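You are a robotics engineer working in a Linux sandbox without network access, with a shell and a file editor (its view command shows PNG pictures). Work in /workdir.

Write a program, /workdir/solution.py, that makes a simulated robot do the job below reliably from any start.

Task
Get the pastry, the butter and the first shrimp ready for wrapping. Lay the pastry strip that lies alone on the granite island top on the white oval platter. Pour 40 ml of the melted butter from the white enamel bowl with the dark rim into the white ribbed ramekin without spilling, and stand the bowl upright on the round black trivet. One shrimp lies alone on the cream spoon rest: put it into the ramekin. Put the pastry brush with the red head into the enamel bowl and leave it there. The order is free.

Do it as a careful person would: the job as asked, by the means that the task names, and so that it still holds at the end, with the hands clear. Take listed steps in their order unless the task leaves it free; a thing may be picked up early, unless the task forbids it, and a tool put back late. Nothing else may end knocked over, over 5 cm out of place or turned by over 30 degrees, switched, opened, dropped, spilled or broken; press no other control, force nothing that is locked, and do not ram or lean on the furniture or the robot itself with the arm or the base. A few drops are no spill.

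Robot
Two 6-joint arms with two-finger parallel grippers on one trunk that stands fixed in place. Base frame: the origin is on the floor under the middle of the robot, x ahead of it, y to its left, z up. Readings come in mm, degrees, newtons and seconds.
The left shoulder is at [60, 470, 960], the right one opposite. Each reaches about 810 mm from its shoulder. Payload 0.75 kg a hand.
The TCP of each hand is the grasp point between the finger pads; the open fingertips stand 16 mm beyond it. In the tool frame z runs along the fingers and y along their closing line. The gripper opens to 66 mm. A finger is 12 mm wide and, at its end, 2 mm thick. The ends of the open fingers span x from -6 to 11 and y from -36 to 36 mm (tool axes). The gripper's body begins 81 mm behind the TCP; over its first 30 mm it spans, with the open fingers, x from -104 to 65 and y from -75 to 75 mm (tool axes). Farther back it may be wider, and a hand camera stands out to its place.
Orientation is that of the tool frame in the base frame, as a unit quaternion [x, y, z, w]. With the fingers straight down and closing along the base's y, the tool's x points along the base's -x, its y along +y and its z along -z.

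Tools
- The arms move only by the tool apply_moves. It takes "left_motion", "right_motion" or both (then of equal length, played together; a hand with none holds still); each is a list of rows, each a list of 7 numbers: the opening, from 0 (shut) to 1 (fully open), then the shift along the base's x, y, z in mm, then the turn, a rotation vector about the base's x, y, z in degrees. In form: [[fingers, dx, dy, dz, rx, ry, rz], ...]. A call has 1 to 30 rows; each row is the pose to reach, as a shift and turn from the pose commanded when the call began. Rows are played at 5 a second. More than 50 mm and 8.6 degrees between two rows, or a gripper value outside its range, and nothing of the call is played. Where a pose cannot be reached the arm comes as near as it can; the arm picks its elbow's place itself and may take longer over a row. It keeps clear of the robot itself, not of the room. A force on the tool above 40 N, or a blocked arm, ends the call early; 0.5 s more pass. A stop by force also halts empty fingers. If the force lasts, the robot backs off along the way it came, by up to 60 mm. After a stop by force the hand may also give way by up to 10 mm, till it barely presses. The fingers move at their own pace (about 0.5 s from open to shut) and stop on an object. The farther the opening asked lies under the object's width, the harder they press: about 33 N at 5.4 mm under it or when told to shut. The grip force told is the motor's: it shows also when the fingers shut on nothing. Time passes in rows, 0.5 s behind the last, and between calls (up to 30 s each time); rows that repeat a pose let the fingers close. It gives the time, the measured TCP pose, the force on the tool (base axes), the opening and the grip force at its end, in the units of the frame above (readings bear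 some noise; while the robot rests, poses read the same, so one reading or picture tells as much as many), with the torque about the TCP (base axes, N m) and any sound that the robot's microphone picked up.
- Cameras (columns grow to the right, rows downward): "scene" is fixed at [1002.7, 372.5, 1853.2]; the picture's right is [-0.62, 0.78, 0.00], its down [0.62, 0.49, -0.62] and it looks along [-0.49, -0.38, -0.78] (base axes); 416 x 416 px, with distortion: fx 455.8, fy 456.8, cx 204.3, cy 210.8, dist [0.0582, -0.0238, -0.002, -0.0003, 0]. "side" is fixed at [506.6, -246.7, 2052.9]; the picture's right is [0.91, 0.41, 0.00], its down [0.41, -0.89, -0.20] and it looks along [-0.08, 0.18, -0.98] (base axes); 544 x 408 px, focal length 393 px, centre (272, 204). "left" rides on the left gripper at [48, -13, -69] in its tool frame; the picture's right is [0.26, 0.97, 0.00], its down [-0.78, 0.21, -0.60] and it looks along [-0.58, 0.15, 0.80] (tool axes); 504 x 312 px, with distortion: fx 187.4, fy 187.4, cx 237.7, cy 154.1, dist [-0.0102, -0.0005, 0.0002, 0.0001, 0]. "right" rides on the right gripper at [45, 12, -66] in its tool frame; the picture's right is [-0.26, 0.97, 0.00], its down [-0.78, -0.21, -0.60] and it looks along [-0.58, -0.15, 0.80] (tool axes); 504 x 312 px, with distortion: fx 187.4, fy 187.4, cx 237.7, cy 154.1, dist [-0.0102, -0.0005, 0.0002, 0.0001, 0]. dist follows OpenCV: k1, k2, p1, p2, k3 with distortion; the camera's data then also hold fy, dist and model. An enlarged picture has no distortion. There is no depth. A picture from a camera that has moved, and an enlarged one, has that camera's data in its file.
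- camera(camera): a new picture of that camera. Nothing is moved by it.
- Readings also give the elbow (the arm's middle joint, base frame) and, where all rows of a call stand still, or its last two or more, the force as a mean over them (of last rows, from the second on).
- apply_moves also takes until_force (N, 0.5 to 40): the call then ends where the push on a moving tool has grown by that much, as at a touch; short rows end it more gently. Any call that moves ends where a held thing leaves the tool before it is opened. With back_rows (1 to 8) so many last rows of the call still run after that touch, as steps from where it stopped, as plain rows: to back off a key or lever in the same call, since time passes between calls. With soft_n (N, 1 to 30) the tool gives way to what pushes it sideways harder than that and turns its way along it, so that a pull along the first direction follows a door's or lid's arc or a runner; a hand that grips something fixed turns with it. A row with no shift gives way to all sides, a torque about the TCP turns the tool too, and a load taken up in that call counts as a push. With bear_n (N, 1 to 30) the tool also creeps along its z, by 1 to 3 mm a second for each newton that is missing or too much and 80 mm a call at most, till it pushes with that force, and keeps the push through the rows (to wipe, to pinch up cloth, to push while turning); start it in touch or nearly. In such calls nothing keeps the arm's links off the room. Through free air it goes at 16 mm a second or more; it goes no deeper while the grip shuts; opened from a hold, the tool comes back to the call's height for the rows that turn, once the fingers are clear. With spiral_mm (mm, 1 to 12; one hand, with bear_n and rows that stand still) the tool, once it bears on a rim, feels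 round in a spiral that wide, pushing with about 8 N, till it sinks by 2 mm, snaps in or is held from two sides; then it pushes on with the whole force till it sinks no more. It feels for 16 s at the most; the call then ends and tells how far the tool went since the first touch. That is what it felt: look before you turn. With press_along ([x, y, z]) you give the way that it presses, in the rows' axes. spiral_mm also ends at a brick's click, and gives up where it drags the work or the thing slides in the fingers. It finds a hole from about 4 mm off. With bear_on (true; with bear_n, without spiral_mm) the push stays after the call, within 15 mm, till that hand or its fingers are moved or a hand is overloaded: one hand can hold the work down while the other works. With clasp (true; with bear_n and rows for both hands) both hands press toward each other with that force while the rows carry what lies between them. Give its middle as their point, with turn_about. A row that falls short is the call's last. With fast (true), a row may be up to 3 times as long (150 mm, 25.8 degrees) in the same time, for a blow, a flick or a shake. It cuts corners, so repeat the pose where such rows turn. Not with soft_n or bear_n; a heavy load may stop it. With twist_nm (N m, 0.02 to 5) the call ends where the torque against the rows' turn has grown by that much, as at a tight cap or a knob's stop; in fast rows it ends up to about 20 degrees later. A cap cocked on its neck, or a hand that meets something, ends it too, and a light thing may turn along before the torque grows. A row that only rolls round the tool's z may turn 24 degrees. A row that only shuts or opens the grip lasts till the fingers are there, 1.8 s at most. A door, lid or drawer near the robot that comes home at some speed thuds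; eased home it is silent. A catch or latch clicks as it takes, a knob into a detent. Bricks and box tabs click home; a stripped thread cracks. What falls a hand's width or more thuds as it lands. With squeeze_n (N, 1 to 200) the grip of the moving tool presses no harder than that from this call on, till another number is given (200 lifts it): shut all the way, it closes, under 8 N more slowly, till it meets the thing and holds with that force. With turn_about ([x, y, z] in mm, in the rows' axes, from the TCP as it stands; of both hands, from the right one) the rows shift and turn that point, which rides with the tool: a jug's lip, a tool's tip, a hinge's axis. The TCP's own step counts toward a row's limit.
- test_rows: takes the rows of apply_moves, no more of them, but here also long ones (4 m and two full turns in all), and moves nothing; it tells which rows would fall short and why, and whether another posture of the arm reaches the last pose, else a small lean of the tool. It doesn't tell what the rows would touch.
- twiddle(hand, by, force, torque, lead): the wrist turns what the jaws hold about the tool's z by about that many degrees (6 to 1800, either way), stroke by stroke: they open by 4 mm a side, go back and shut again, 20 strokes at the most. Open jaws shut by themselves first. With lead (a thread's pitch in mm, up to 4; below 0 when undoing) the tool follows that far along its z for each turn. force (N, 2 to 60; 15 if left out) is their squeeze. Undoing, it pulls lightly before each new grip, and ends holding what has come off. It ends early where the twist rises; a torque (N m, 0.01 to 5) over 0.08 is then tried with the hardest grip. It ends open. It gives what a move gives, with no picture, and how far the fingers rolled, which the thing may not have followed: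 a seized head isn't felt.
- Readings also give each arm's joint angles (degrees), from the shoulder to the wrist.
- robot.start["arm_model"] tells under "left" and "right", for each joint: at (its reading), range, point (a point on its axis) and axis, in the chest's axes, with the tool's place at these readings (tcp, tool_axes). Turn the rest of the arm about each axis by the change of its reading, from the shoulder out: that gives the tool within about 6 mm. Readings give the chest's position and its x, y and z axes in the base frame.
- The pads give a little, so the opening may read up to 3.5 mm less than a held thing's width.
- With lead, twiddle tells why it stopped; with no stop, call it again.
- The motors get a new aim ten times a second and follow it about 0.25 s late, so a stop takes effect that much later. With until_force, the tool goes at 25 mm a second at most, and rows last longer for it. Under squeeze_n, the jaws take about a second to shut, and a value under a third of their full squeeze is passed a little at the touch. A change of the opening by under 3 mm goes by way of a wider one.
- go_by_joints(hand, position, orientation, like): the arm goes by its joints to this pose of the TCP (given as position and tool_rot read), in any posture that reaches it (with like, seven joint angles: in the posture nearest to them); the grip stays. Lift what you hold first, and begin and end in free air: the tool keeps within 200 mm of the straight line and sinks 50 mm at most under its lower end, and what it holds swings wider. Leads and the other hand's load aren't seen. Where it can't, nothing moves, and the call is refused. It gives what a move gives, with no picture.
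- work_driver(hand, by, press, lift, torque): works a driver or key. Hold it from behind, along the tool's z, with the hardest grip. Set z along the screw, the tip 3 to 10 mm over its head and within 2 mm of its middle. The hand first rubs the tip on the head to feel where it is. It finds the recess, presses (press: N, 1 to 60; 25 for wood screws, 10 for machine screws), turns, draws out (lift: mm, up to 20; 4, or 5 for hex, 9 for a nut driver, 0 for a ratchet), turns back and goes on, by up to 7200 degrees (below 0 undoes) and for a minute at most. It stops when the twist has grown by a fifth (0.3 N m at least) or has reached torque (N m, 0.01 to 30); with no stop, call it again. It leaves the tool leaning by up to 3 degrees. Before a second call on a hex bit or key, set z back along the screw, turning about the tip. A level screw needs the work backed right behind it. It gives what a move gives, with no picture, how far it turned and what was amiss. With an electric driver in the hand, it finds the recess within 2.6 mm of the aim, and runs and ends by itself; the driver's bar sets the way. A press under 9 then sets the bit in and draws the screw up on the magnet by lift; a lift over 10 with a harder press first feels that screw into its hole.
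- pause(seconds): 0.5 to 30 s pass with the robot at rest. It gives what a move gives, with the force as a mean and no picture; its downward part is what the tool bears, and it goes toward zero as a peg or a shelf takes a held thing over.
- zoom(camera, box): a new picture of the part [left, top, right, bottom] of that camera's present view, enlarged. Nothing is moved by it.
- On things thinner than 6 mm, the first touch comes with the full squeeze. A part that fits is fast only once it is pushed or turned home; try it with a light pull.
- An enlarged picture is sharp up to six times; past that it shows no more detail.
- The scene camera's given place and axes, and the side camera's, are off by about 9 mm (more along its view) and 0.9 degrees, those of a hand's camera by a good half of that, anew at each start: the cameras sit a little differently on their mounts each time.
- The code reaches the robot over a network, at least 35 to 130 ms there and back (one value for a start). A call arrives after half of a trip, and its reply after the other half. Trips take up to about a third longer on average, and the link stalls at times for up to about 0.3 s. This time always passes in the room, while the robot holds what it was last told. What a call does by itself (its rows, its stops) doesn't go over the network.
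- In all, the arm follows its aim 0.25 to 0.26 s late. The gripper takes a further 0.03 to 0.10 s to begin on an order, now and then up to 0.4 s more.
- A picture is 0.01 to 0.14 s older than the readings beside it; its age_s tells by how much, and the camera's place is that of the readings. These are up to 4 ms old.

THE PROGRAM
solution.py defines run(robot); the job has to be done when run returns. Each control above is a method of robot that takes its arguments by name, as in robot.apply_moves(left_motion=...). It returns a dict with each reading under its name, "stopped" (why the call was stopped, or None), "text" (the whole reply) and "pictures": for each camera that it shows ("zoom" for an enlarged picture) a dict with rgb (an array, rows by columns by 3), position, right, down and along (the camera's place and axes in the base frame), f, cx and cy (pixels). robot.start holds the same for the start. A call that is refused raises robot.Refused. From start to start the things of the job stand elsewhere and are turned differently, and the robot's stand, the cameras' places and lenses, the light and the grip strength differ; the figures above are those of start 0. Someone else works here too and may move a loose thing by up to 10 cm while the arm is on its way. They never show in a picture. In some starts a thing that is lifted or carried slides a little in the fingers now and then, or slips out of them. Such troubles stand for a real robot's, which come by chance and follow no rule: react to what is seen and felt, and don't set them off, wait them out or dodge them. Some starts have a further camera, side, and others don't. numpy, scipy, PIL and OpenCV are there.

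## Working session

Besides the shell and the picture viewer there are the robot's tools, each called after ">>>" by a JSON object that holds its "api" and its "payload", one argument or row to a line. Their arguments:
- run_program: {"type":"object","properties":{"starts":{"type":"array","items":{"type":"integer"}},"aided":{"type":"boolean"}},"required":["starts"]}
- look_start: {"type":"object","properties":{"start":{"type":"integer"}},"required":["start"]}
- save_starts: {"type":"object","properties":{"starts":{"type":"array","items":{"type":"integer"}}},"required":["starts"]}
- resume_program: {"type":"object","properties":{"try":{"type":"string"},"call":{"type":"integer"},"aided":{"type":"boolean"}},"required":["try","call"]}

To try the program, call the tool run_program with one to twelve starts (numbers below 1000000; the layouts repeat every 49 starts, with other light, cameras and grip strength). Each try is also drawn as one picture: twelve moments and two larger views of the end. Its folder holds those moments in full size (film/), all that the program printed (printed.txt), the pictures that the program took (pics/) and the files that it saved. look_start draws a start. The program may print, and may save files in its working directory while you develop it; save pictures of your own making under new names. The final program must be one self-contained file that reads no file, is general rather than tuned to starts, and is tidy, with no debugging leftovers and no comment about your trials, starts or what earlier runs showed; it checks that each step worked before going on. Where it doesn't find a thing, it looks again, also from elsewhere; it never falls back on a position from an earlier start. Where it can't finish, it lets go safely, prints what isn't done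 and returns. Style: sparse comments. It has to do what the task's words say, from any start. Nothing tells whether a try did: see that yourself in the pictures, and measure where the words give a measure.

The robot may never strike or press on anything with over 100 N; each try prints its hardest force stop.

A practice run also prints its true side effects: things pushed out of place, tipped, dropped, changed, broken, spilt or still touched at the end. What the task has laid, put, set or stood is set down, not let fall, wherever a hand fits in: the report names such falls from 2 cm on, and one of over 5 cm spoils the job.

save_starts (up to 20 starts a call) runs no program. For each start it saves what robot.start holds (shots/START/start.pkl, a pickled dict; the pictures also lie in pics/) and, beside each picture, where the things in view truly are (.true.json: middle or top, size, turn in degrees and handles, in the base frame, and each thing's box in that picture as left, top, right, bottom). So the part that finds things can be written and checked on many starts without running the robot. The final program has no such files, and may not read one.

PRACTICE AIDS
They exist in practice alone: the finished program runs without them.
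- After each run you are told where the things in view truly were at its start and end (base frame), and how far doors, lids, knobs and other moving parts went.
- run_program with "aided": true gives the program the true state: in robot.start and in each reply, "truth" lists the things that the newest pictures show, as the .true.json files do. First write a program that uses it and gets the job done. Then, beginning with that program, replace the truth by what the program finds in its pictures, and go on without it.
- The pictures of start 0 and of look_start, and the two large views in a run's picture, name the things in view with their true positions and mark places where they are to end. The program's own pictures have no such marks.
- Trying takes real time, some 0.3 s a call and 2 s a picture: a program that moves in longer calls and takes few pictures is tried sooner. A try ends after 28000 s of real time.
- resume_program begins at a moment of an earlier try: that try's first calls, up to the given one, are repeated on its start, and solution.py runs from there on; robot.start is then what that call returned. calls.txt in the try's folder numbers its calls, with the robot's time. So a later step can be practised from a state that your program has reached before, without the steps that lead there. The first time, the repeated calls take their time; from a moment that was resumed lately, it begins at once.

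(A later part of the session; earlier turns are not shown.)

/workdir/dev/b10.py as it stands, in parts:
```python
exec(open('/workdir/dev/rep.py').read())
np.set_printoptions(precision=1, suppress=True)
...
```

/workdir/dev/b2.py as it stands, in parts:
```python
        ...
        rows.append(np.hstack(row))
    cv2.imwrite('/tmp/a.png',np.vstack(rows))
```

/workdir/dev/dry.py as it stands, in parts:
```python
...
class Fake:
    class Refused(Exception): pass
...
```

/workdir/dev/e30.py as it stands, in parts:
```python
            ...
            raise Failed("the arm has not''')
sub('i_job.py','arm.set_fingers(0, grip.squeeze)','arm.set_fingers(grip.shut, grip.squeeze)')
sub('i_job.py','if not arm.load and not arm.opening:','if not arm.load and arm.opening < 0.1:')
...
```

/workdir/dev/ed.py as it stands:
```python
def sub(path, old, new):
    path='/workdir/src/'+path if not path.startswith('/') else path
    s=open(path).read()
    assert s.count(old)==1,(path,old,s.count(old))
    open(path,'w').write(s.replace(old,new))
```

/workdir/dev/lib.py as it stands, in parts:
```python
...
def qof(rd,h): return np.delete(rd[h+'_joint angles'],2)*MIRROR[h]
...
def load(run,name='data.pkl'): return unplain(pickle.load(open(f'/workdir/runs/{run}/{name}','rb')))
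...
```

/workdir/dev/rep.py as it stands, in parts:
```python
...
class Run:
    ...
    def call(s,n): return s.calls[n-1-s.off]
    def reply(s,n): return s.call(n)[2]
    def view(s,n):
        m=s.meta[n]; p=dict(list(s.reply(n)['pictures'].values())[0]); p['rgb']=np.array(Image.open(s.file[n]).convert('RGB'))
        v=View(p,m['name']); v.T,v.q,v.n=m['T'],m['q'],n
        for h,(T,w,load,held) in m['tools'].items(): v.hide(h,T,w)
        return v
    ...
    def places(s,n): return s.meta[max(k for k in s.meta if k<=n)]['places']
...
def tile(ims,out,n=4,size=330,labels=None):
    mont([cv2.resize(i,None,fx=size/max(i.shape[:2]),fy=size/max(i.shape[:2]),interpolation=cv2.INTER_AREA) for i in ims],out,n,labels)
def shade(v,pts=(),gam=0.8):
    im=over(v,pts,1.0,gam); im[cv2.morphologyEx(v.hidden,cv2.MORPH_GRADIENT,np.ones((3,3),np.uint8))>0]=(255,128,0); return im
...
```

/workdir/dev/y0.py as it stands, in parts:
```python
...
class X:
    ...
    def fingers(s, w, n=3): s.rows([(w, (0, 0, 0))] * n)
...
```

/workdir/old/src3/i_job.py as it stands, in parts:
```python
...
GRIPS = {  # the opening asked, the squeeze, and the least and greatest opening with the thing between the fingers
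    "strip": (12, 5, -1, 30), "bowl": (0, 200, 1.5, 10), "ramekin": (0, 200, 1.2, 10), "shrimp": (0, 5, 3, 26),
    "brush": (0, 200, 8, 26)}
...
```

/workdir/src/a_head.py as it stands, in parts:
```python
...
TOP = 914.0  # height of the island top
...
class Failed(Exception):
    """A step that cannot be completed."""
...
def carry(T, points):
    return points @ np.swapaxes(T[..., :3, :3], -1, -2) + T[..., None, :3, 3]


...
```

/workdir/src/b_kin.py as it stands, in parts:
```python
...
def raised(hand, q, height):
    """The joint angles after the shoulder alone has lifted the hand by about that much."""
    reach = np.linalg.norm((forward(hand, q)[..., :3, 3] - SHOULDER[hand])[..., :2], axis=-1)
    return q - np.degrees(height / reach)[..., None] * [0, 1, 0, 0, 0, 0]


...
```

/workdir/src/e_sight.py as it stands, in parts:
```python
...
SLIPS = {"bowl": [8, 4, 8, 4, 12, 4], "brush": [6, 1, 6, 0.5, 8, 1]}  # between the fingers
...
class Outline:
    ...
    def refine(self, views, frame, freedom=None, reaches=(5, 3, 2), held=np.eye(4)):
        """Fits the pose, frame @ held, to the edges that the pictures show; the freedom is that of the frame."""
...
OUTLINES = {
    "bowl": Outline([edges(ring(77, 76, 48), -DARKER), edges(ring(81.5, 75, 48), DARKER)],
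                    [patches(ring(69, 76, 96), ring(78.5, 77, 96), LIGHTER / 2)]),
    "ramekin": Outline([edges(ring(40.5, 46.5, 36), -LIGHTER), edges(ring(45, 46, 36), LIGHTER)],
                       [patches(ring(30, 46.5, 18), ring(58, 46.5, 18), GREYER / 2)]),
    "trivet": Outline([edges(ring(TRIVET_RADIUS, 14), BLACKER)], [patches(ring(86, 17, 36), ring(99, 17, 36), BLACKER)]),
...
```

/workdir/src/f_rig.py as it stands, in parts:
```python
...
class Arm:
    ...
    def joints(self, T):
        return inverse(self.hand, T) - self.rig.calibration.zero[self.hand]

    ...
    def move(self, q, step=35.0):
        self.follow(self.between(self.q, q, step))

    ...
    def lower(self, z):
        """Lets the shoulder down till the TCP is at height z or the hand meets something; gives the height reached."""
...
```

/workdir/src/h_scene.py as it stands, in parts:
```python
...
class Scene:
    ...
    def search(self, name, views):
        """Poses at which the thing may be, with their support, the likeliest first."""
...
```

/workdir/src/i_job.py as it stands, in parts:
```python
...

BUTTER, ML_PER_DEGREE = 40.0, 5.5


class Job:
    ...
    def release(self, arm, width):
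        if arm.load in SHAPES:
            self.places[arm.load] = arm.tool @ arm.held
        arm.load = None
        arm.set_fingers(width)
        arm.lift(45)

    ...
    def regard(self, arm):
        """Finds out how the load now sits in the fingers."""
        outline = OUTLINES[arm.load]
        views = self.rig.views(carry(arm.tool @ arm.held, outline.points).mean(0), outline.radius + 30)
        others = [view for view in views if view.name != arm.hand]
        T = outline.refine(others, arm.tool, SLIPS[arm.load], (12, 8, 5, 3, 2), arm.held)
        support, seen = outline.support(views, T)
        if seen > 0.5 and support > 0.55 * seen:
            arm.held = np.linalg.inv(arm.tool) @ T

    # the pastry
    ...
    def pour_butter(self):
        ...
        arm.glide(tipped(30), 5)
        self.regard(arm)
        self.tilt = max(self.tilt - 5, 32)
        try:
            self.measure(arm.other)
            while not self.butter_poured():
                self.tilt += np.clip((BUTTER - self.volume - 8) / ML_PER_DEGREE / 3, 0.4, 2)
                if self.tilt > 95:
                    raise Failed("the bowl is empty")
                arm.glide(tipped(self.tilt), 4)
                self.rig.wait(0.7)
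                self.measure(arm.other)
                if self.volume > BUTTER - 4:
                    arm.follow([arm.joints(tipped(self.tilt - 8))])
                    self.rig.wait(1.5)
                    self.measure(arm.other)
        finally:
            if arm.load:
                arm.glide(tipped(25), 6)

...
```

View /workdir/runs/037_start216/film.png

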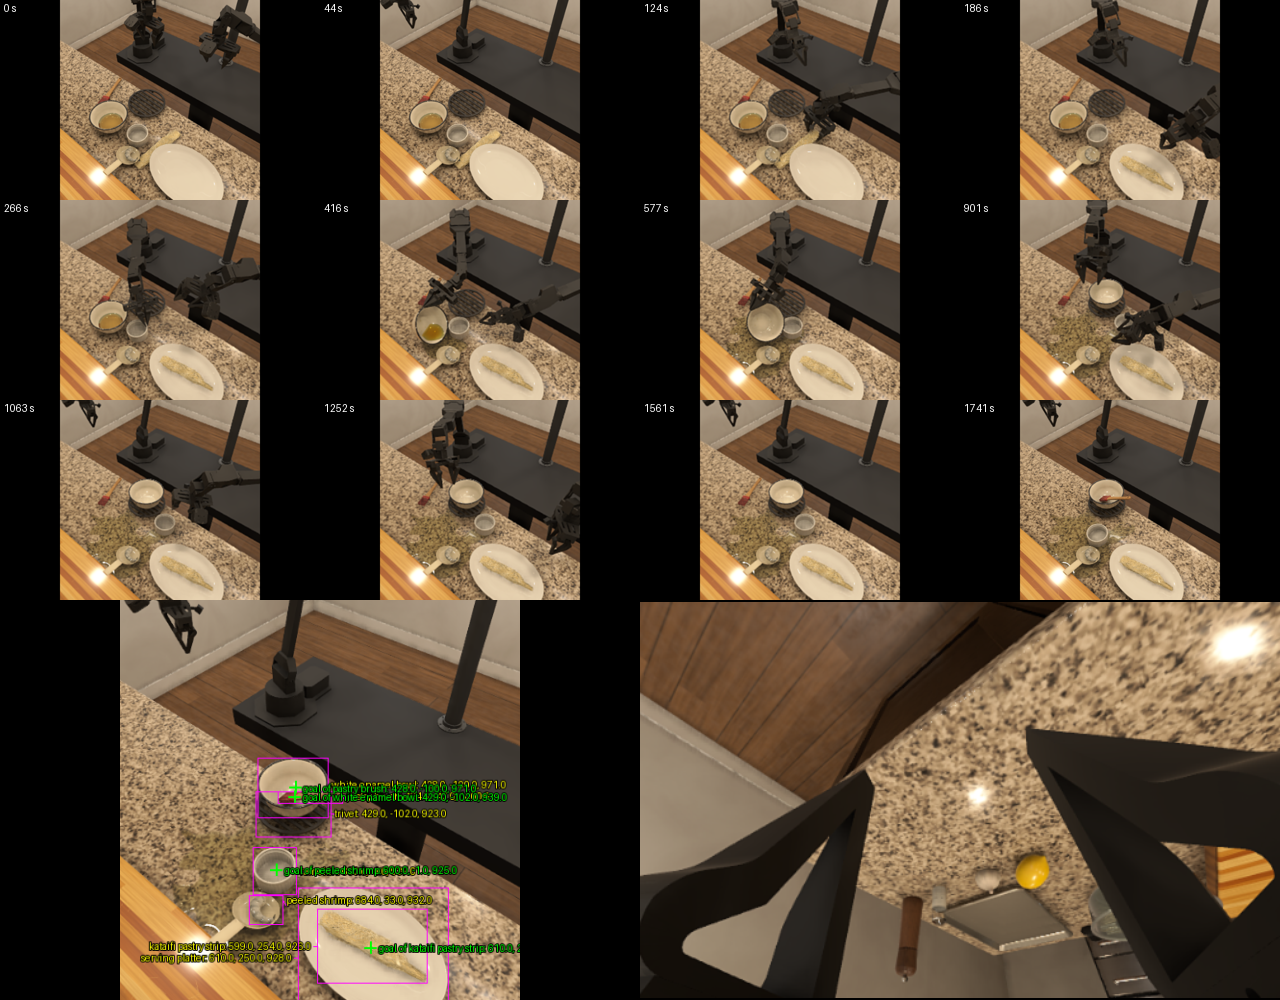

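```bash
cd /workdir; cat > /tmp/m.py <<'E'
exec(open('/workdir/dev/rep.py').read())
np.set_printoptions(precision=1,suppress=True)
r=Run('037_start216')
for n in range(249,276):
    c,kw,rp=r.call(n)
    b=[t for t in rp.get('truth',[]) if 'bowl' in t['name'] and 'enamel' in t['name']]
    s=f"{n} {c[:6]} {kw.get('camera','')} {[(k,len(v)) for k,v in kw.items() if 'motion' in k]}"
    if 'right_position' in rp: s+=f" t{rp['t']} p{rp['right_position']} w{rp['right_gripper_width']} g{rp['right_grasp_force']} F{rp['right_ft_force']} M{rp['right_moment']} el{qof(rp,'right')[2]:.0f} {rp.get('stopped') or ''}"
    if b: s+=f" BOWL {b[0]['centre']} {b[0]['yaw']} {b[0]['tilt']}"
    print(s)
print(r.reply(263)['text'][:600])
ims=[shade(r.view(n)) for n in (259,260,261,265,266,267) if n in r.meta]
tile(ims,'/tmp/a.png',3,420)
E
python3 /tmp/m.py; grep -n "SLIPS" -A3 src/e_sight.py | head -12; grep -n "def refine" -A32 src/e_sight.py
```

```text
249 apply_  [('right_motion', 2)] t329.3 p[623.8, -216.4, 978.6] w43.7 g0.1 F[3.2, 1.8, 6.1] M[-0.17, 0.34, -0.07] el76  BOWL [623.0, -143.0, 953.0] 175.0 0
250 apply_  [('right_motion', 2)] t330.3 p[623.1, -216.7, 975.1] w43.7 g0.1 F[-6.5, -3.5, 1.7] M[0.11, -0.3, 0.06] el76  BOWL [623.0, -143.0, 953.0] 175.0 0
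251 apply_  [('right_motion', 3)] t331.9 p[623.1, -215.8, 974.8] w5.6 g33.4 F[-5.4, -1.1, 4.2] M[0.13, 0.47, 0.03] el76  BOWL [622.0, -144.0, 954.0] 176.0 1
252 apply_  [('left_motion', 26)] t337.7 p[623.3, -215.7, 974.9] w5.6 g33.1 F[0.0, 0.6, 6.9] M[0.12, 0.53, -0.01] el76  BOWL [622.0, -144.0, 954.0] 176.0 1
253 apply_  [('right_motion', 16)] t341.5 p[618.8, -218.2, 1028.6] w5.6 g32.8 F[17.9, 9.2, -2.2] M[-0.35, 0.17, -0.04] el76  BOWL [619.0, -146.0, 1007.0] 176.0 6
254 apply_  [('left_motion', 24)] t347.0 p[618.4, -218.6, 1030.2] w5.6 g33.0 F[13.5, 8.7, -4.0] M[-0.32, 0.1, -0.04] el76  BOWL [619.0, -147.0, 1009.0] 176.0 6
255 apply_  [('left_motion', 4)] t348.4 p[618.4, -218.7, 1030.6] w5.6 g33.0 F[13.3, 8.8, -4.5] M[-0.27, 0.1, -0.02] el76  BOWL [619.0, -147.0, 1009.0] 176.0 6
256 zoom scene [] BOWL [619.0, -147.0, 1009.0] 176.0 6
257 zoom left [] BOWL [619.0, -147.0, 1009.0] 176.0 6
258 zoom side [] BOWL [619.0, -147.0, 1009.0] 176.0 6
259 zoom scene [] BOWL [619.0, -147.0, 1009.0] 176.0 6
260 zoom right [] BOWL [619.0, -147.0, 1009.0] 176.0 6
261 zoom side [] BOWL [619.0, -147.0, 1009.0] 176.0 6
262 apply_  [('right_motion', 13)] t352.5 p[629.1, -151.2, 1052.7] w3.1 g33.4 F[-12.1, -12.5, -2.4] M[0.15, -0.02, 0.24] el54  BOWL [658.0, -119.0, 971.0] 161.0 41
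263 apply_  [('left_motion', 11)] t355.3 p[629.1, -150.6, 1052.8] w3.1 g33.3 F[-9.7, -9.6, -1.9] M[0.13, 0.04, 0.14] el54  BOWL [658.0, -119.0, 971.0] 161.0 42
264 apply_  [('left_motion', 7)] t357.3 p[629.1, -150.5, 1052.8] w3.1 g33.3 F[-8.3, -8.6, -0.5] M[0.1, 0.01, 0.17] el54  BOWL [658.0, -119.0, 971.0] 161.0 42
265 zoom scene [] BOWL [658.0, -119.0, 971.0] 161.0 42
266 zoom right [] BOWL [658.0, -119.0, 971.0] 161.0 42
267 zoom side [] BOWL [658.0, -119.0, 971.0] 161.0 42
268 apply_  [('right_motion', 7)] t359.7 p[626.5, -149.4, 1057.7] w3.1 g33.0 F[24.8, 22.5, 0.4] M[-0.04, 0.33, -0.26] el56  BOWL [660.0, -125.0, 975.0] 162.0 47
269 zoom scene [] BOWL [660.0, -125.0, 975.0] 162.0 47
270 zoom right [] BOWL [660.0, -125.0, 975.0] 162.0 47
271 zoom side [] BOWL [659.0, -125.0, 975.0] 162.0 47
272 zoom left [] BOWL [659.0, -125.0, 975.0] 162.0 47
273 apply_  [('right_motion', 6)] t362.1 p[622.9, -148.2, 1060.4] w3.1 g32.8 F[5.8, 4.6, -8.5] M[0.01, -0.08, 0.3] el59  BOWL [660.0, -128.0, 979.0] 163.0 50
274 pause  [] t363.4 p[622.8, -147.8, 1061.0] w3.1 g33.1 F[6.1, 4.7, -8.3] M[-0.04, -0.1, 0.26] el59  BOWL [660.0, -127.0, 979.0] 163.0 50
275 zoom left [] BOWL [660.0, -127.0, 979.0] 163.0 50
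t: 355.3
left_position: [491.1, 78.9, 1086.3]
left_tool_rot: [0.708, -0.443, 0.491, 0.249]
left_ft_force: [15.9, -10.4, 1.3]
left_mean force: [15.18, -10.18, 1.06]
left_moment: [0.11, 0.1, -0.33]
left_gripper_width: 66.0
left_grasp_force: 0.1
left_joint angles: [34.8, 11.8, 0.0, 93.0, 66.2, 24.3, 100.6]
left_elbow: [158.0, 402.0, 1241.0]
right_position: [629.1, -150.6, 1052.8]
right_tool_rot: [0.865, -0.082, 0.494, 0.037]
right_ft_force: [-9.7, -9.6, -1.9]
right_mean force: [-9.99, -10.81, -1.71]
right_moment: [0.13, 0.04, 0.14]
right_gripper_width: 3.1
right_grasp_force: 33.3
right_joint angl
9:SLIPS = {"bowl": [8, 4, 8, 4, 12, 4], "brush": [6, 1, 6, 0.5, 8, 1]}  # between the fingers
10-
11-
12-def edges(line, colour):
88:    def refine(self, views, frame, freedom=None, reaches=(5, 3, 2), held=np.eye(4)):
89-        """Fits the pose, frame @ held, to the edges that the pictures show; the freedom is that of the frame."""
90-        freedom, x = np.array(freedom or self.freedom), np.zeros(6)
91-
92-        def moved(x):
93-            return frame @ nudge(x * freedom) @ held
94-
95-        def misfit(x):
96-            return np.r_[(planes * carry(moved(x), self.points[index])).sum(1) - offsets, x]
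97-
98-        for reach in reaches if views else ():
99-            found = [self.nearest_edges(view, moved(x), reach) for view in views]
100-            index, planes, offsets = map(np.concatenate, zip(*found))
101-            x = least_squares(misfit, x, loss="cauchy", f_scale=1.5, max_nfev=15).x
102-        return moved(x)
103-
104-    def shift(self, T0, T1):
105-        return np.linalg.norm(carry(T1, self.points) - carry(T0, self.points), axis=1).mean()
106-
107-    def support(self, views, T):
108-        """The share of the outline that the pictures bear out, less what they contradict; and the share in sight."""
109-        points, total, count = carry(T, self.pairs), *np.zeros((2, len(self.pairs)))
110-        for view in views:
111-            tints, shown = view.tints(points)
112-            weight = shown.all(1) * np.clip(4 - view.coarseness(points[:, 0]), 0, 2)
113-            total += weight * np.clip(((tints[:, 0] - tints[:, 1]) * self.contrasts).sum(1), -1, 1)
114-            count += weight
115-        return (total / np.maximum(count, 1e-3)).mean(), np.mean(count > 0)
116-
117-    def find(self, views, ground, reach):
118-        """The likeliest poses, each with its support and the share of it that is in sight."""
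119-        poses = [self.refine(views, T) for T in self.candidates(views, ground, reach)]
120-        return sorted(((T, *self.support(views, T)) for T in poses), key=lambda found: -found[1])
```

View /tmp/a.png

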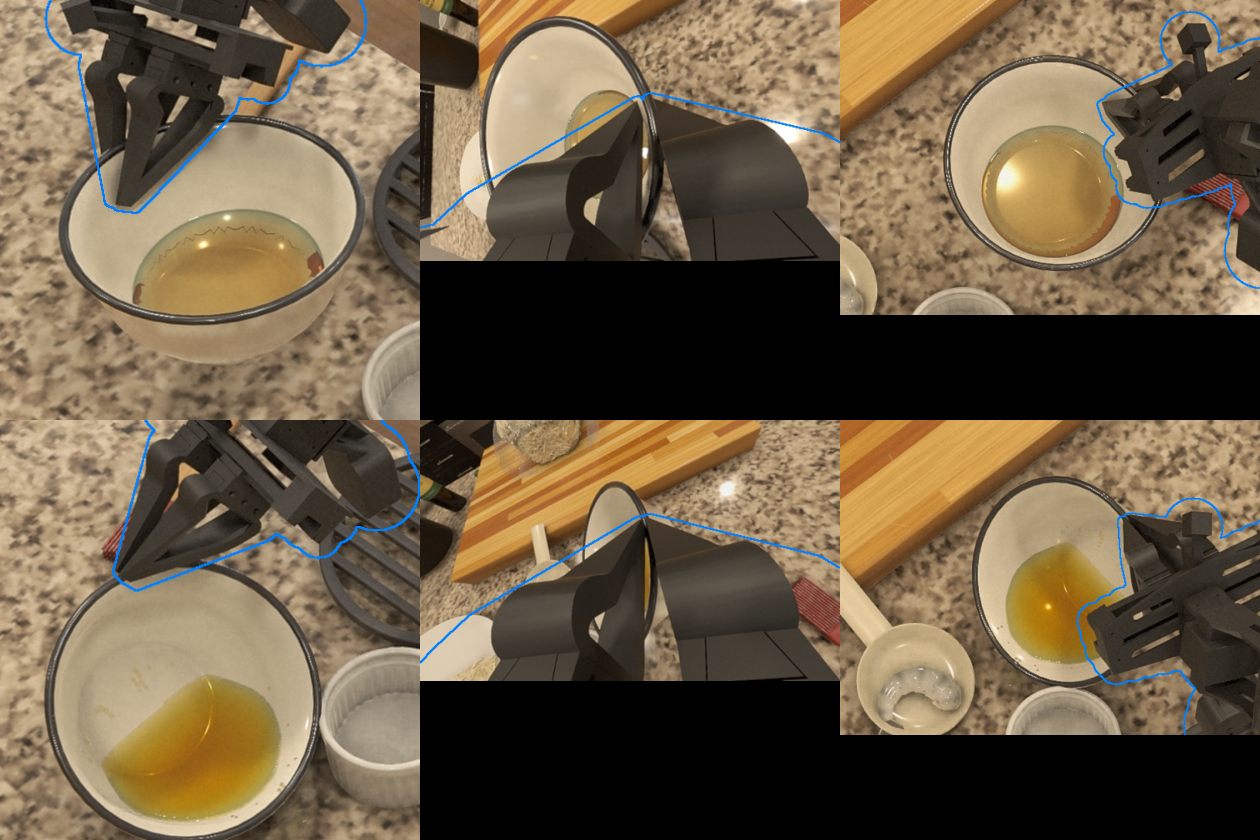

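```bash
cd /workdir; cat > dev/b11.py <<'E'
import pickle,glob,os,re,numpy as np
for d in sorted(glob.glob('/workdir/runs/0[123]*')):
    name=os.path.basename(d)
    if not os.path.exists(d+'/dev.txt') or name<'017': continue
    txt=open(d+'/dev.txt').read()
    m=re.search(r'\[\s*(\d+)\s+[\d.]+\]\s+> take\(bowl Plan\(\S+ (\w+)',txt)
    if not m: continue
    L=pickle.load(open(d+'/log.pkl','rb')); calls=L['calls']; off=L.get('offset',0); n0,h=int(m.group(1)),m.group(2)
    ws=[]; on=False
    for c,kw,rp in calls[max(n0-off,0):]:
        if isinstance(rp,str) or h+'_gripper_width' not in rp: continue
        mo=kw.get(h+'_motion')
        if mo and mo[0][0]==0: on=True
        elif mo and on: break
        if on: ws.append(rp[h+'_gripper_width'])
    if not ws: continue
    reg=[(float(a),float(b)) for a,b in re.findall(r'regard\(\w+\) -> None \(<[^>]*>, \(([-\d.]+), ([\d.]+)\)\) now[^\n]*',txt)]
    seq=[w for i,w in enumerate(ws) if i==0 or abs(w-ws[i-1])>0.15]
    print(name,seq[:7],ws[-1],' '.join(f"{a/max(b,.01):.2f}"+('' if b>0.5 else f'/{b}') for a,b in reg[:7]))
E
python3 dev/b11.py; grep -h "has slipped" runs/0*/dev.txt | sed 's/.*FAILED in//' | sort | uniq -c
```

```text
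017_start0 [6.0, 5.8] 5.8 0.86 0.86 0.86 0.80 0.96
017_start1 [4.8, 4.3] 4.3 0.91 0.83 0.76 0.82 0.91
017_start10 [3.5, 3.2, 3.5, 3.2] 3.2 0.82 0.81 0.81 0.77 0.94
017_start11 [3.1, 2.7, 3.1] 3.1 0.94 0.81 0.91 0.96 0.97 0.87
017_start12 [3.6, 4.0, 3.6, 4.0, 3.6] 3.6 0.91 0.89 0.85 0.85 0.90
017_start15 [4.8] 4.8 0.83 0.87 0.87 0.87 0.86
017_start18 [4.8, 4.0, 3.8, 4.0, 3.8] 3.8 0.85 0.92 0.92 0.91 0.93
017_start20 [4.3, 4.1, 3.8, 3.6] 3.6 0.92 0.88 0.89 0.87 0.73
017_start24 [4.8] 4.8 0.88 0.88 0.85 0.88 0.97
017_start3 [6.7, 5.8, 6.0, 5.8, 5.5] 5.5 0.91 0.89 0.88 0.88 0.65
017_start38 [2.6] 2.6 0.83 0.95 0.92 0.95 0.87
017_start4 [4.6, 3.9, 3.2, 3.5, 2.8] 2.8 0.84 0.87 0.81 0.86 0.97
019_start1002 [4.6, 4.3, 4.5] 4.5 0.86 0.89 0.82 0.85 0.76
019_start1003 [5.6, 5.3] 5.3 0.76 0.90 0.89 0.90 0.95
019_start1006 [4.3, 4.0, 4.3, 4.0] 4.0 0.84 0.93 0.89 0.91 0.94
019_start1007 [5.0] 4.9 0.85 0.79 0.73 0.85 0.71 0.71 0.85
019_start1008 [4.9] 4.9 0.93 0.92 0.93 0.87 0.92
019_start1009 [4.3] 4.3 0.85 0.89 0.80 0.86 0.93
019_start1011 [4.2, 3.8, 3.4] 3.4 0.89 0.89 0.84 0.89 0.98/0.42
019_start1012 [5.1, 4.8] 4.8 0.85 0.94 0.94 0.92 0.77
019_start1013 [4.9, 4.2, 3.9, 3.7, 3.9, 3.7] 3.7 0.93 0.90 0.88 0.91 0.88
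019_start1014 [4.1, 3.4, 3.1] 3.1 0.88 0.69 0.64 0.89 0.95
019_start1015 [4.6, 4.3] 4.3 0.90 0.85 0.81 0.85 0.96
019_start1016 [2.7] 2.6 0.84 0.89 0.92 0.87 0.98
026_start1007 [5.0] 4.9 0.84 0.80 0.85 0.85 0.88
026_start1012 [4.6, 4.4] 4.4 0.90 0.94 0.92 0.92 0.83
035_start1017 [4.7] 4.7 0.67 0.65 0.59 0.68 0.97
035_start1019 [4.8, 3.8, 4.2, 3.8, 4.2, 3.8, 4.2] 4.2 0.76 0.91 0.69 0.72 0.93
035_start1020 [4.2, 4.0, 3.7, 4.0, 3.7, 4.0, 3.7] 3.7 0.91 0.86 0.91 0.87 0.97
035_start1021 [3.8] 3.8 0.65 0.82 0.78 0.89 0.87
035_start1022 [4.9] 4.8 0.85 0.85 0.81 0.71 0.92
035_start1023 [4.1] 4.1 0.92 0.88 0.84 0.90 0.85
035_start1024 [4.4] 4.4 0.93 0.76 0.62 0.80 0.92
035_start1025 [5.9, 5.6, 5.3] 5.3 0.86 0.67 0.59 0.69 0.96
035_start1026 [3.6, 3.9, 3.6, 3.4] 3.4 0.92 0.89 0.73 0.75 0.95
035_start1027 [5.0, 4.8, 5.0, 4.8] 4.8 0.81 0.88 0.91 0.83 0.88
035_start1028 [5.5, 5.3, 5.1] 5.1 0.86 0.80 0.68 0.70 0.93
035_start980 [6.4, 6.0, 5.3, 4.7, 5.0] 5.0 0.88 0.86 0.70 0.70 0.66 0.71 0.85
036_start1015 [4.1, 3.8, 4.1, 3.8] 3.8 0.80 0.76 0.75 0.82 0.93
036_start147 [5.9, 5.6, 5.9] 5.9 0.90 0.76 0.64 0.73 0.97
036_start167 [3.5] 3.5 0.94 0.85 0.79 0.85 0.84
036_start49 [5.9] 5.9 0.88 0.90 0.84 0.89 0.98
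036_start69 [4.1, 3.7, 3.1, 2.7] 2.7 0.86 0.86 0.85 0.88 0.86
036_start980 [6.2, 6.0] 5.7 0.85 0.89 0.85 0.94 0.97
037_start167 [5.8, 5.4, 5.8, 3.8] 3.8 0.94 0.83 0.79 0.84 0.82
037_start196 [4.5, 3.9] 3.9 0.85 0.85 0.84 0.82 0.98
037_start199 [6.7, 6.1, 5.9, 5.7, 5.3, 5.1] 5.1 0.87 0.88 0.89 0.87 0.96
037_start202 [5.2, 4.8] 4.8 0.88 0.90 0.83 0.89 0.96
037_start207 [2.6] 2.6 0.91 0.92 0.94 0.91 0.80
037_start216 [5.6, 3.1, 2.8, 2.5, 2.8, 2.5, 0.0] 0.0 0.81 0.13 0.16 0.14 0.18 0.18 0.24
037_start69 [5.1, 4.8] 4.8 0.82 0.89 0.90 0.89 0.88
037_start980 [4.7, 4.2] 4.1 0.80 0.90 0.87 0.92 0.96
      1  approach the bowl has slipped
      1  approach the shrimp has slipped
      1  lay_pastry the strip has slipped
      6  move_ramekin the ramekin has slipped
      2  put_brush the brush has slipped
```

```bash
cd /workdir; cat > /tmp/m.py <<'E'
exec(open('/workdir/dev/rep.py').read())
np.set_printoptions(precision=1,suppress=True)
for name,a,b,key in (('037_start980',192,206,'ramekin'),('037_start202',349,361,'ramekin'),('037_start199',524,533,'pastry brush')):
  r=Run(name); print(name)
  for n in range(a,b):
    c,kw,rp=r.call(n)
    t=[t for t in rp.get('truth',[]) if t['name']==key]
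    h='right'
    if 'right_position' in rp: print(f" {n} {c[:5]} {[(k[0],len(v)) for k,v in kw.items() if 'motion' in k]} t{rp['t']} p{rp[h+'_position']} w{rp[h+'_gripper_width']} el{qof(rp,h)[2]:.0f} {(rp.get('stopped') or '')[:50]}", *([t[0]['centre'],t[0].get('yaw'),t[0].get('tilt')] if t else []))
E
python3 /tmp/m.py
```

```text
037_start980
 194 apply [('r', 2)] t253.8 p[565.0, 11.0, 986.9] w30.0 el36  [600.0, 0.0, 937.0] -90.0 0
 195 apply [('r', 2)] t254.8 p[564.8, 10.9, 982.1] w30.0 el36  [600.0, 0.0, 937.0] -90.0 0
 196 apply [('r', 2)] t255.9 p[565.2, 10.5, 974.5] w30.0 el36  [600.0, 0.0, 937.0] -90.0 0
 197 apply [('r', 2)] t256.9 p[565.7, 10.7, 974.5] w30.0 el36  [600.0, 0.0, 937.0] -90.0 0
 198 apply [('r', 2)] t257.9 p[565.4, 11.3, 969.3] w30.0 el35  [600.0, 0.0, 937.0] -90.0 0
 199 apply [('r', 2)] t258.9 p[565.5, 11.5, 969.3] w30.0 el35  [600.0, 0.0, 937.0] -90.0 0
 200 apply [('r', 2)] t260.0 p[565.8, 11.7, 964.1] w30.0 el36  [600.0, 0.0, 937.0] -90.0 0
 201 apply [('r', 3)] t261.4 p[565.4, 10.7, 966.1] w5.9 el35  [601.0, -3.0, 938.0] -92.0 1
 202 apply [('r', 6)] t263.5 p[570.6, 14.2, 983.7] w0.0 el33 stopped in row 6 (right hand): the held thing left [606.0, 3.0, 937.0] -86.0 0
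 203 go_by [] t264.3 p[570.6, 14.3, 983.4] w0.0 el33  [606.0, 3.0, 937.0] -86.0 0
 204 go_by [] t265.2 p[572.3, 14.4, 989.7] w0.0 el32  [606.0, 3.0, 937.0] -86.0 0
 205 apply [('l', 4)] t266.6 p[573.0, 14.5, 994.1] w0.0 el32  [606.0, 3.0, 937.0] -86.0 0
037_start202
 349 apply [('r', 2)] t420.2 p[620.7, -91.4, 966.8] w30.0 el47  [600.0, -50.0, 937.0] -90.0 0
 350 apply [('r', 2)] t421.2 p[621.3, -90.7, 966.2] w30.0 el47  [600.0, -50.0, 937.0] -90.0 0
 351 apply [('r', 2)] t422.2 p[621.5, -90.7, 962.8] w30.0 el47  [600.0, -50.0, 937.0] -90.0 0
 352 apply [('r', 2)] t423.2 p[621.3, -91.0, 959.2] w30.0 el47  [600.0, -50.0, 937.0] -90.0 0
 353 apply [('r', 3)] t424.7 p[621.1, -90.1, 959.1] w5.9 el47  [600.0, -51.0, 937.0] -90.0 0
 354 apply [('r', 6)] t426.5 p[620.9, -90.2, 967.9] w5.9 el46  [601.0, -52.0, 944.0] -89.0 4
 355 apply [('r', 8)] t428.7 p[618.9, -102.7, 966.5] w5.9 el51  [599.0, -65.0, 942.0] -89.0 4
 356 apply [('r', 5)] t430.3 p[620.3, -114.0, 969.8] w5.9 el54  [601.0, -76.0, 946.0] -90.0 4
 357 apply [('r', 4)] t431.7 p[620.1, -124.0, 969.7] w5.9 el56  [601.0, -86.0, 946.0] -89.0 4
 358 apply [('r', 4)] t433.1 p[619.1, -136.4, 969.3] w5.9 el60  [600.0, -99.0, 945.0] -89.0 4
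 359 apply [('r', 4)] t434.5 p[621.1, -148.4, 975.9] w0.0 el62  [600.0, -104.0, 937.0] -93.0 0
 360 apply [('l', 4)] t435.3 p[621.0, -148.2, 976.2] w0.0 el62 stopped in row 1 (right hand): the held thing left [600.0, -104.0, 937.0] -93.0 0
037_start199
 524 apply [('r', 2)] t643.7 p[608.3, -379.3, 931.0] w43.9 el56  [577.0, -420.0, 920.0] -125.0 0
 525 apply [('r', 2)] t644.7 p[608.5, -379.4, 930.9] w43.3 el56  [577.0, -420.0, 920.0] -125.0 0
 526 apply [('r', 1)] t645.5 p[608.2, -379.2, 931.1] w44.1 el56  [577.0, -420.0, 920.0] -125.0 0
 527 apply [('r', 3)] t646.9 p[608.3, -378.9, 931.3] w16.1 el56  [578.0, -420.0, 920.0] -125.0 0
 528 apply [('r', 9)] t649.4 p[608.1, -379.1, 990.5] w0.0 el56 stopped in row 9 (right hand): the held thing left [580.0, -418.0, 920.0] -125.0 0
 529 go_by [] t650.2 p[608.2, -379.1, 990.7] w0.0 el56  [580.0, -418.0, 920.0] -125.0 0
 530 go_by [] t651.1 p[607.6, -379.3, 990.9] w0.0 el56  [580.0, -418.0, 920.0] -125.0 0
 531 apply [('l', 4)] t652.5 p[608.1, -380.4, 991.7] w0.0 el55  [580.0, -418.0, 920.0] -125.0 0
 532 apply [('r', 3)] t653.9 p[608.5, -380.6, 992.2] w30.0 el56  [580.0, -418.0, 920.0] -125.0 0
```

```bash
cd /workdir; ls dev | tr '\n' ' '; grep -l "offset" dev/*.py; cat dev/replay.py 2>/dev/null | head -50; tail -3 runs/037_start216/calls.txt; sed -n 260,268p runs/037_start216/calls.txt | cut -c1-100
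```

```text
a1.py a10.py a11.py a12.py a13.py a14.py a15.py a16.py a17.py a18.py a19.py a2.py a20.py a21.py a22.py a23.py a24.py a25.py a26.py a27.py a28.py a29.py a3.py a30.py a31.py a32.py a33.py a34.py a35.py a36.py a37.py a38.py a39.py a4.py a40.py a41.py a42.py a43.py a44.py a5.py a6.py a7.py a8.py a9.py b1.py b10.py b11.py b2.py b3.py b4.py b5.py b6.py b7.py b8.py b9.py base.py carve.py carve2.py common.py dev.txt dry.py ds.py e1.py e2.py e3.py e30.py ed.py fake.py jumps.py lib.py log.py noside.py p1.py p10.py p2.py p3.py p4.py p5.py p6.py p7.py p8.py p9.py rep.py t1.py t10.py t11.py t12.py t13.py t14.py t15.py t16.py t17.py t18.py t19.py t2.py t20.py t21.py t22.py t23.py t3.py t4.py t5.py t6.py t7.py t8.py t9.py truthworld.py v0.py v1.py v10.py v2.py v3.py v4.py v5.py v6.py v7.py v8.py v9.py x1.py x2.py x3.py x4.py x5.py x6.py x7.py x8.py x9.py y0.py dev/a32.py
dev/b11.py
dev/e1.py
dev/jumps.py
dev/rep.py
dev/t16.py
1480 1738.3 s apply_moves
1481 1739.9 s apply_moves
1482 1741.3 s apply_moves
260 349.1 s zoom
261 349.2 s zoom
262 352.5 s apply_moves
263 355.3 s apply_moves
264 357.3 s apply_moves
265 357.4 s zoom
266 357.5 s zoom
267 357.6 s zoom
268 359.7 s apply_moves
```

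```bash
cd /workdir; cat dev/e1.py; cat dev/e30.py | head -30; cat mk.sh
```

```text
from ed import sub
# ---- sight
sub('e_sight.py','''    def refine(self, views, start, freedom=None, reaches=(5, 3, 2)):
        """Fits the pose to the edges that the pictures show."""
        freedom, T, x = np.array(freedom or self.freedom), start, np.zeros(6)

        def misfit(x):
            return np.r_[(planes * carry(start @ nudge(x * freedom), self.points[index])).sum(1) - offsets, x]

        for reach in reaches:
            index, planes, offsets = map(np.concatenate, zip(*(self.nearest_edges(view, T, reach) for view in views)))
            x = least_squares(misfit, x, loss="cauchy", f_scale=1.5, max_nfev=15).x
            T = start @ nudge(x * freedom)
        return T
''','''    def refine(self, views, frame, freedom=None, reaches=(5, 3, 2), held=np.eye(4)):
        """Fits the pose, frame @ held, to the edges that the pictures show; the freedom is that of the frame."""
        freedom, x = np.array(freedom or self.freedom), np.zeros(6)

        def moved(x):
            return frame @ nudge(x * freedom) @ held

        def misfit(x):
            return np.r_[(planes * carry(moved(x), self.points[index])).sum(1) - offsets, x]

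        for reach in reaches if views else ():
            found = [self.nearest_edges(view, moved(x), reach) for view in views]
            index, planes, offsets = map(np.concatenate, zip(*found))
            x = least_squares(misfit, x, loss="cauchy", f_scale=1.5, max_nfev=15).x
        return moved(x)

    def shift(self, T0, T1):
        return np.linalg.norm(carry(T1, self.points) - carry(T0, self.points), axis=1).mean()
''')
sub('e_sight.py','''SLIDES, TURNS, TILTS = [50, 50, 0, 0, 0, 0], [50, 50, 0, 0, 0, 20], [12, 12, 12, 8, 8, 0]''',
'''SLIDES, TURNS, SLIPS = [50, 50, 0, 0, 0, 0], [50, 50, 0, 0, 0, 20], [8, 4, 8, 4, 12, 4]''')
sub('e_sight.py','''total, count = carry(T, self.pairs), 0, 0''','''total, count = carry(T, self.pairs), *np.zeros((2, len(self.pairs)))''')
sub('e_sight.py','''    "bowl": Outline([edges(ring(77, 76, 48), -DARKER), edges(ring(81.5, 75, 48), DARKER)]),''',
'''    "bowl": Outline([edges(ring(77, 76, 48), -DARKER), edges(ring(81.5, 75, 48), DARKER)],
                    [patches(ring(69, 76, 96), ring(78.5, 77, 96), LIGHTER / 2)]),''')
sub('e_sight.py','''def butter_volume(view, ramekin):
    """Millilitres in the ramekin, from the height at which its far wall turns yellow."""
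    T = OUTLINES["ramekin"].refine([view], ramekin, [2, 2, 0.5, 0, 0, 0])
    z = np.arange(38, 5, -0.1)
    wall = (RAMEKIN_BORE - 1) * heading(bearing(T[:3, 3] - view.eye) + np.arange(-60, 61, 2.0))
    yellow = np.median(view.tints(carry(T, wall + z[:, None, None] * UP))[0] @ [-0.2, -1.3, 1], axis=1)
    wet = yellow - np.median(yellow[:50]) > 0.16
    return max(ML_PER_MM * (z[wet.argmax()] - DRY_LEVEL), 0) if wet.any() else 0.0


ML_PER_MM, DRY_LEVEL = np.pi * RAMEKIN_BORE ** 2 / 1000, 9.0
''','''ML_PER_MM, DRY_LEVEL = np.pi * RAMEKIN_BORE ** 2 / 1000, 9.0
YELLOW = np.array([-0.2, -1.3, 1])


def butter_volume(view, ramekin):
    """Millilitres in the ramekin, from the height at which its far wall turns yellow."""
    z = np.arange(38, 5, -0.1)
    wall = (RAMEKIN_BORE - 1) * heading(bearing(ramekin[:3, 3] - view.eye) + np.arange(-60, 61, 2.0))
    yellow = np.median(view.tints(carry(ramekin, wall + z[:, None, None] * UP))[0] @ YELLOW, axis=1)
    wet = yellow - np.median(yellow[:50]) > 0.16
    return max(ML_PER_MM * (z[wet.argmax()] - DRY_LEVEL), 0) if wet.any() else 0.0


def contents(view, vessel, bore, rim, radius, height):
    """The tints, less those of its white wall, of each square millimetre seen at some height inside a vessel."""
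    level = Grid((-radius, -radius), (radius, radius), 1.0).at(height)
    eye = carry(np.linalg.inv(vessel), view.eye[None])[0]
    mouth = level + (eye - level) * (rim - height) / (eye[2] - height)
    tints, shown = view.tints(carry(vessel, level))
    shown &= (np.hypot(level[..., 0], level[..., 1]) < radius) & (np.hypot(mouth[..., 0], mouth[..., 1]) < bore - 3)
    wall, clear = view.tints(carry(vessel, ring(bore - 3, rim)[None]))
    return tints[shown] - np.median(wall[clear], 0) if clear.any() else np.zeros((0, 3))


def shows_shrimp(view, ramekin):
    return (contents(view, ramekin, RAMEKIN_BORE + 6, RAMEKIN_HEIGHT, 34, 18) @ YELLOW < 0.1).sum()


def shows_brush(view, bowl):
    return (contents(view, bowl, 73, BOWL_HEIGHT, 50, 30)[:, 1] > 0.4).sum()
''')
from ed import sub
sub('f_rig.py','''Grip = collections.namedtuple("Grip", "opening squeeze least most")  # least and most: openings with the thing held
GRIPS = {"strip": Grip(48, 12, -1, 14), "bowl": Grip(44, 200, 1.5, 10), "ramekin": Grip(30, 200, 1.2, 10),
         "shrimp": Grip(30, 5, 3, 26), "brush": Grip(44, 200, 8, 26)}''',
'''Grip = collections.namedtuple("Grip", "opening shut squeeze least most")  # least and most: openings with the thing held
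GRIPS = {"strip": Grip(48, 3.5, 200, 0, 14), "bowl": Grip(44, 0, 200, 1.5, 10), "ramekin": Grip(30, 0, 200, 1.2, 10),
         "shrimp": Grip(30, 0, 5, 3, 26), "brush": Grip(44, 0, 200, 8, 26)}''')
sub('f_rig.py','''        """A call that takes time and brings arms to new aims. A stop leaves both hands commanded to where they are."""
        self.reply = self.call(control, **arguments)
        reason = self.reply["stopped"]
        for arm, q in goals.items():
            arm.aim, arm.commanded = q, forward(arm.hand, q)
        for arm in self.arms.values() if reason else ():
            arm.aim, arm.commanded = arm.q, arm.told
        for hand, arm in self.arms.items():
            if arm.load and (arm.width < GRIPS[arm.load].least or f"({hand} hand): the held" in (reason or "")):
                self.lost[arm.load], reason, arm.load = arm.tool, f"the {arm.load} has slipped", None
        if reason:
            raise Failed(reason)
''','''        """A call that takes time and brings arms to new aims."""
        self.reply = self.call(control, **arguments)
        reason = stop = self.reply["stopped"]
        for arm, q in goals.items():
            arm.aim, arm.commanded = q, forward(arm.hand, q)
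        for arm in self.arms.values():
            if arm.load and arm.width < GRIPS[arm.load].least:
                self.lost[arm.load], reason, arm.load = arm.tool, f"the {arm.load} has slipped", None
            if stop:
                arm.aim, arm.commanded = arm.q, arm.told
        if stop and control != "go_by_joints":
#!/bin/sh
# mk.sh [extra files]: solution.py = src + extras
cat /workdir/src/[a-z]_*.py "$@" > /workdir/solution.py; python3 -m py_compile /workdir/solution.py
```

```bash
cd /workdir; cat > /tmp/e.py <<'E'
from ed import sub
sub('i_job.py','''        """Finds out how the load now sits in the fingers."""
        outline = OUTLINES[arm.load]
        views = self.rig.views(carry(arm.tool @ arm.held, outline.points).mean(0), outline.radius + 30)
        others = [view for view in views if view.name != arm.hand]
        T = outline.refine(others, arm.tool, SLIPS[arm.load], (12, 8, 5, 3, 2), arm.held)
        support, seen = outline.support(views, T)
        if seen > 0.5 and support > 0.55 * seen:
            arm.held = np.linalg.inv(arm.tool) @ T
''','''        """Finds out how the load now sits in the fingers; one that has slid far is set back where it came from."""
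        name, outline = arm.load, OUTLINES[arm.load]
        views = self.rig.views(carry(arm.tool @ arm.held, outline.points).mean(0), outline.radius + 30)
        others = [view for view in views if view.name != arm.hand]
        T = outline.refine(others, arm.tool, SLIPS[name], (12, 8, 5, 3, 2), arm.held)
        support, seen = outline.support(views, T)
        if seen > 0.5 and support > 0.55 * seen:
            arm.held = np.linalg.inv(arm.tool) @ T
        elif seen > 0.5 and support < 0.38 * seen:
            arm.move(raised(arm.hand, arm.joints(self.taken_at[name]), 50), 8)
            arm.lower(TOP)
            self.release(arm, GRIPS[name].opening)
            del self.places[name]
            raise Failed(f"the {name} has slid in the fingers")
''')
sub('i_job.py','''                    raise Failed("the bowl is empty")
''','''                    raise Failed("the bowl is empty")
                if self.tilt > LATE_TILT and not self.volume:
                    self.regard(arm)
''')
sub('i_job.py','''BUTTER, ML_PER_DEGREE = 40.0, 5.5
''','''BUTTER, ML_PER_DEGREE = 40.0, 5.5
LATE_TILT = 53.0  # by this tilt of the bowl some butter should have arrived
''')
E
cd dev; python3 -c "import sys; sys.path.insert(0,'.'); exec(open('/tmp/e.py').read())"; cd ..
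cat > dev/replay.py <<'E'


# ======== development replay
import glob, os
from PIL import Image
class Replay:
    def __init__(s, robot, name, upto):
        s._r, s.Refused, s.upto, s.n = robot, robot.Refused, upto, 0
        d = f'/workdir/runs/{name}'; L = pickle.load(open(d + '/log.pkl', 'rb')); s.calls = L['calls']
        files = sorted((f for f in glob.glob(d + '/pics/*.png') if not os.path.basename(f).startswith('000_')), key=lambda f: (int(os.path.basename(f).split('_')[0]), f))
        ns = [n + 1 for n, c in enumerate(s.calls) if c[0] in ('camera', 'zoom') and not isinstance(c[2], str)]
        s.file = dict(zip(ns, files)); s.start = L['start']
        for k, p in s.start['pictures'].items(): p['rgb'] = np.array(Image.open(f'{d}/pics/000_{k}.png').convert('RGB'))
    def __getattr__(s, name):
        def call(**kw):
            s.n += 1
            if s.n > s.upto: return getattr(s._r, name)(**kw)
            c, kw0, r = s.calls[s.n - 1]
            if c != name or str(kw0)[:60] != str(kw)[:60]: print('replay differs', s.n, c, name, str(kw0)[:60], str(kw)[:60])
            assert c == name
            if isinstance(r, str): raise s.Refused(r)
            if s.n in s.file:
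                for p in r['pictures'].values(): p['rgb'] = np.array(Image.open(s.file[s.n]).convert('RGB'))
            return r
        return call
_run2 = run
def run(robot): _run2(Replay(robot, *REPLAY))
E
cat > /tmp/r.py <<'E'
REPLAY = ('037_start216', 267)
E
./mk.sh dev/log.py dev/replay.py /tmp/r.py; ls runs/037_start216/pics | head -5
```

```text
000_left.json
000_left.png
000_right.json
000_right.png
000_scene.json
```

>>> {"api": "resume_program", "payload": {
  "try": "037_start216",
  "call": 267,
  "aided": true
}}

```text
start 216: the program ran to its end; ended at 1046 s after 534 calls; force stops 2, the hardest at 40 N; side effects: none; picture: runs/038_start216/film.png
truly, at the start (base frame, mm): kataifi pastry strip middle [578.0, 101.0, 919.0]; serving platter middle [610.0, 250.0, 928.0], turned -90.0 degrees; white enamel bowl middle [623.0, -143.0, 953.0], turned 175.0 degrees; ramekin middle [600.0, 0.0, 937.0], turned -90.0 degrees; trivet middle [429.0, -102.0, 923.0], turned 89.0 degrees; peeled shrimp middle [684.0, 33.0, 932.0]; pastry brush middle [479.0, -301.0, 920.0], turned 18.0 degrees
truly, at the end (base frame, mm): kataifi pastry strip middle [599.0, 254.0, 926.0]; serving platter middle [610.0, 250.0, 928.0], turned -90.0 degrees; white enamel bowl middle [429.0, -101.0, 971.0], turned 163.0 degrees; ramekin middle [597.0, 5.0, 937.0], turned -106.0 degrees; trivet middle [429.0, -102.0, 923.0], turned 89.0 degrees; peeled shrimp middle [589.0, 3.0, 936.0]; pastry brush middle [436.0, -45.0, 1001.0], turned -93.0 degrees
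t 1045.9 calls 801 fails ['279 regard: the bowl has slid in the fingers', '490 take: the fingers missed the shrimp'] ml 41.6
```

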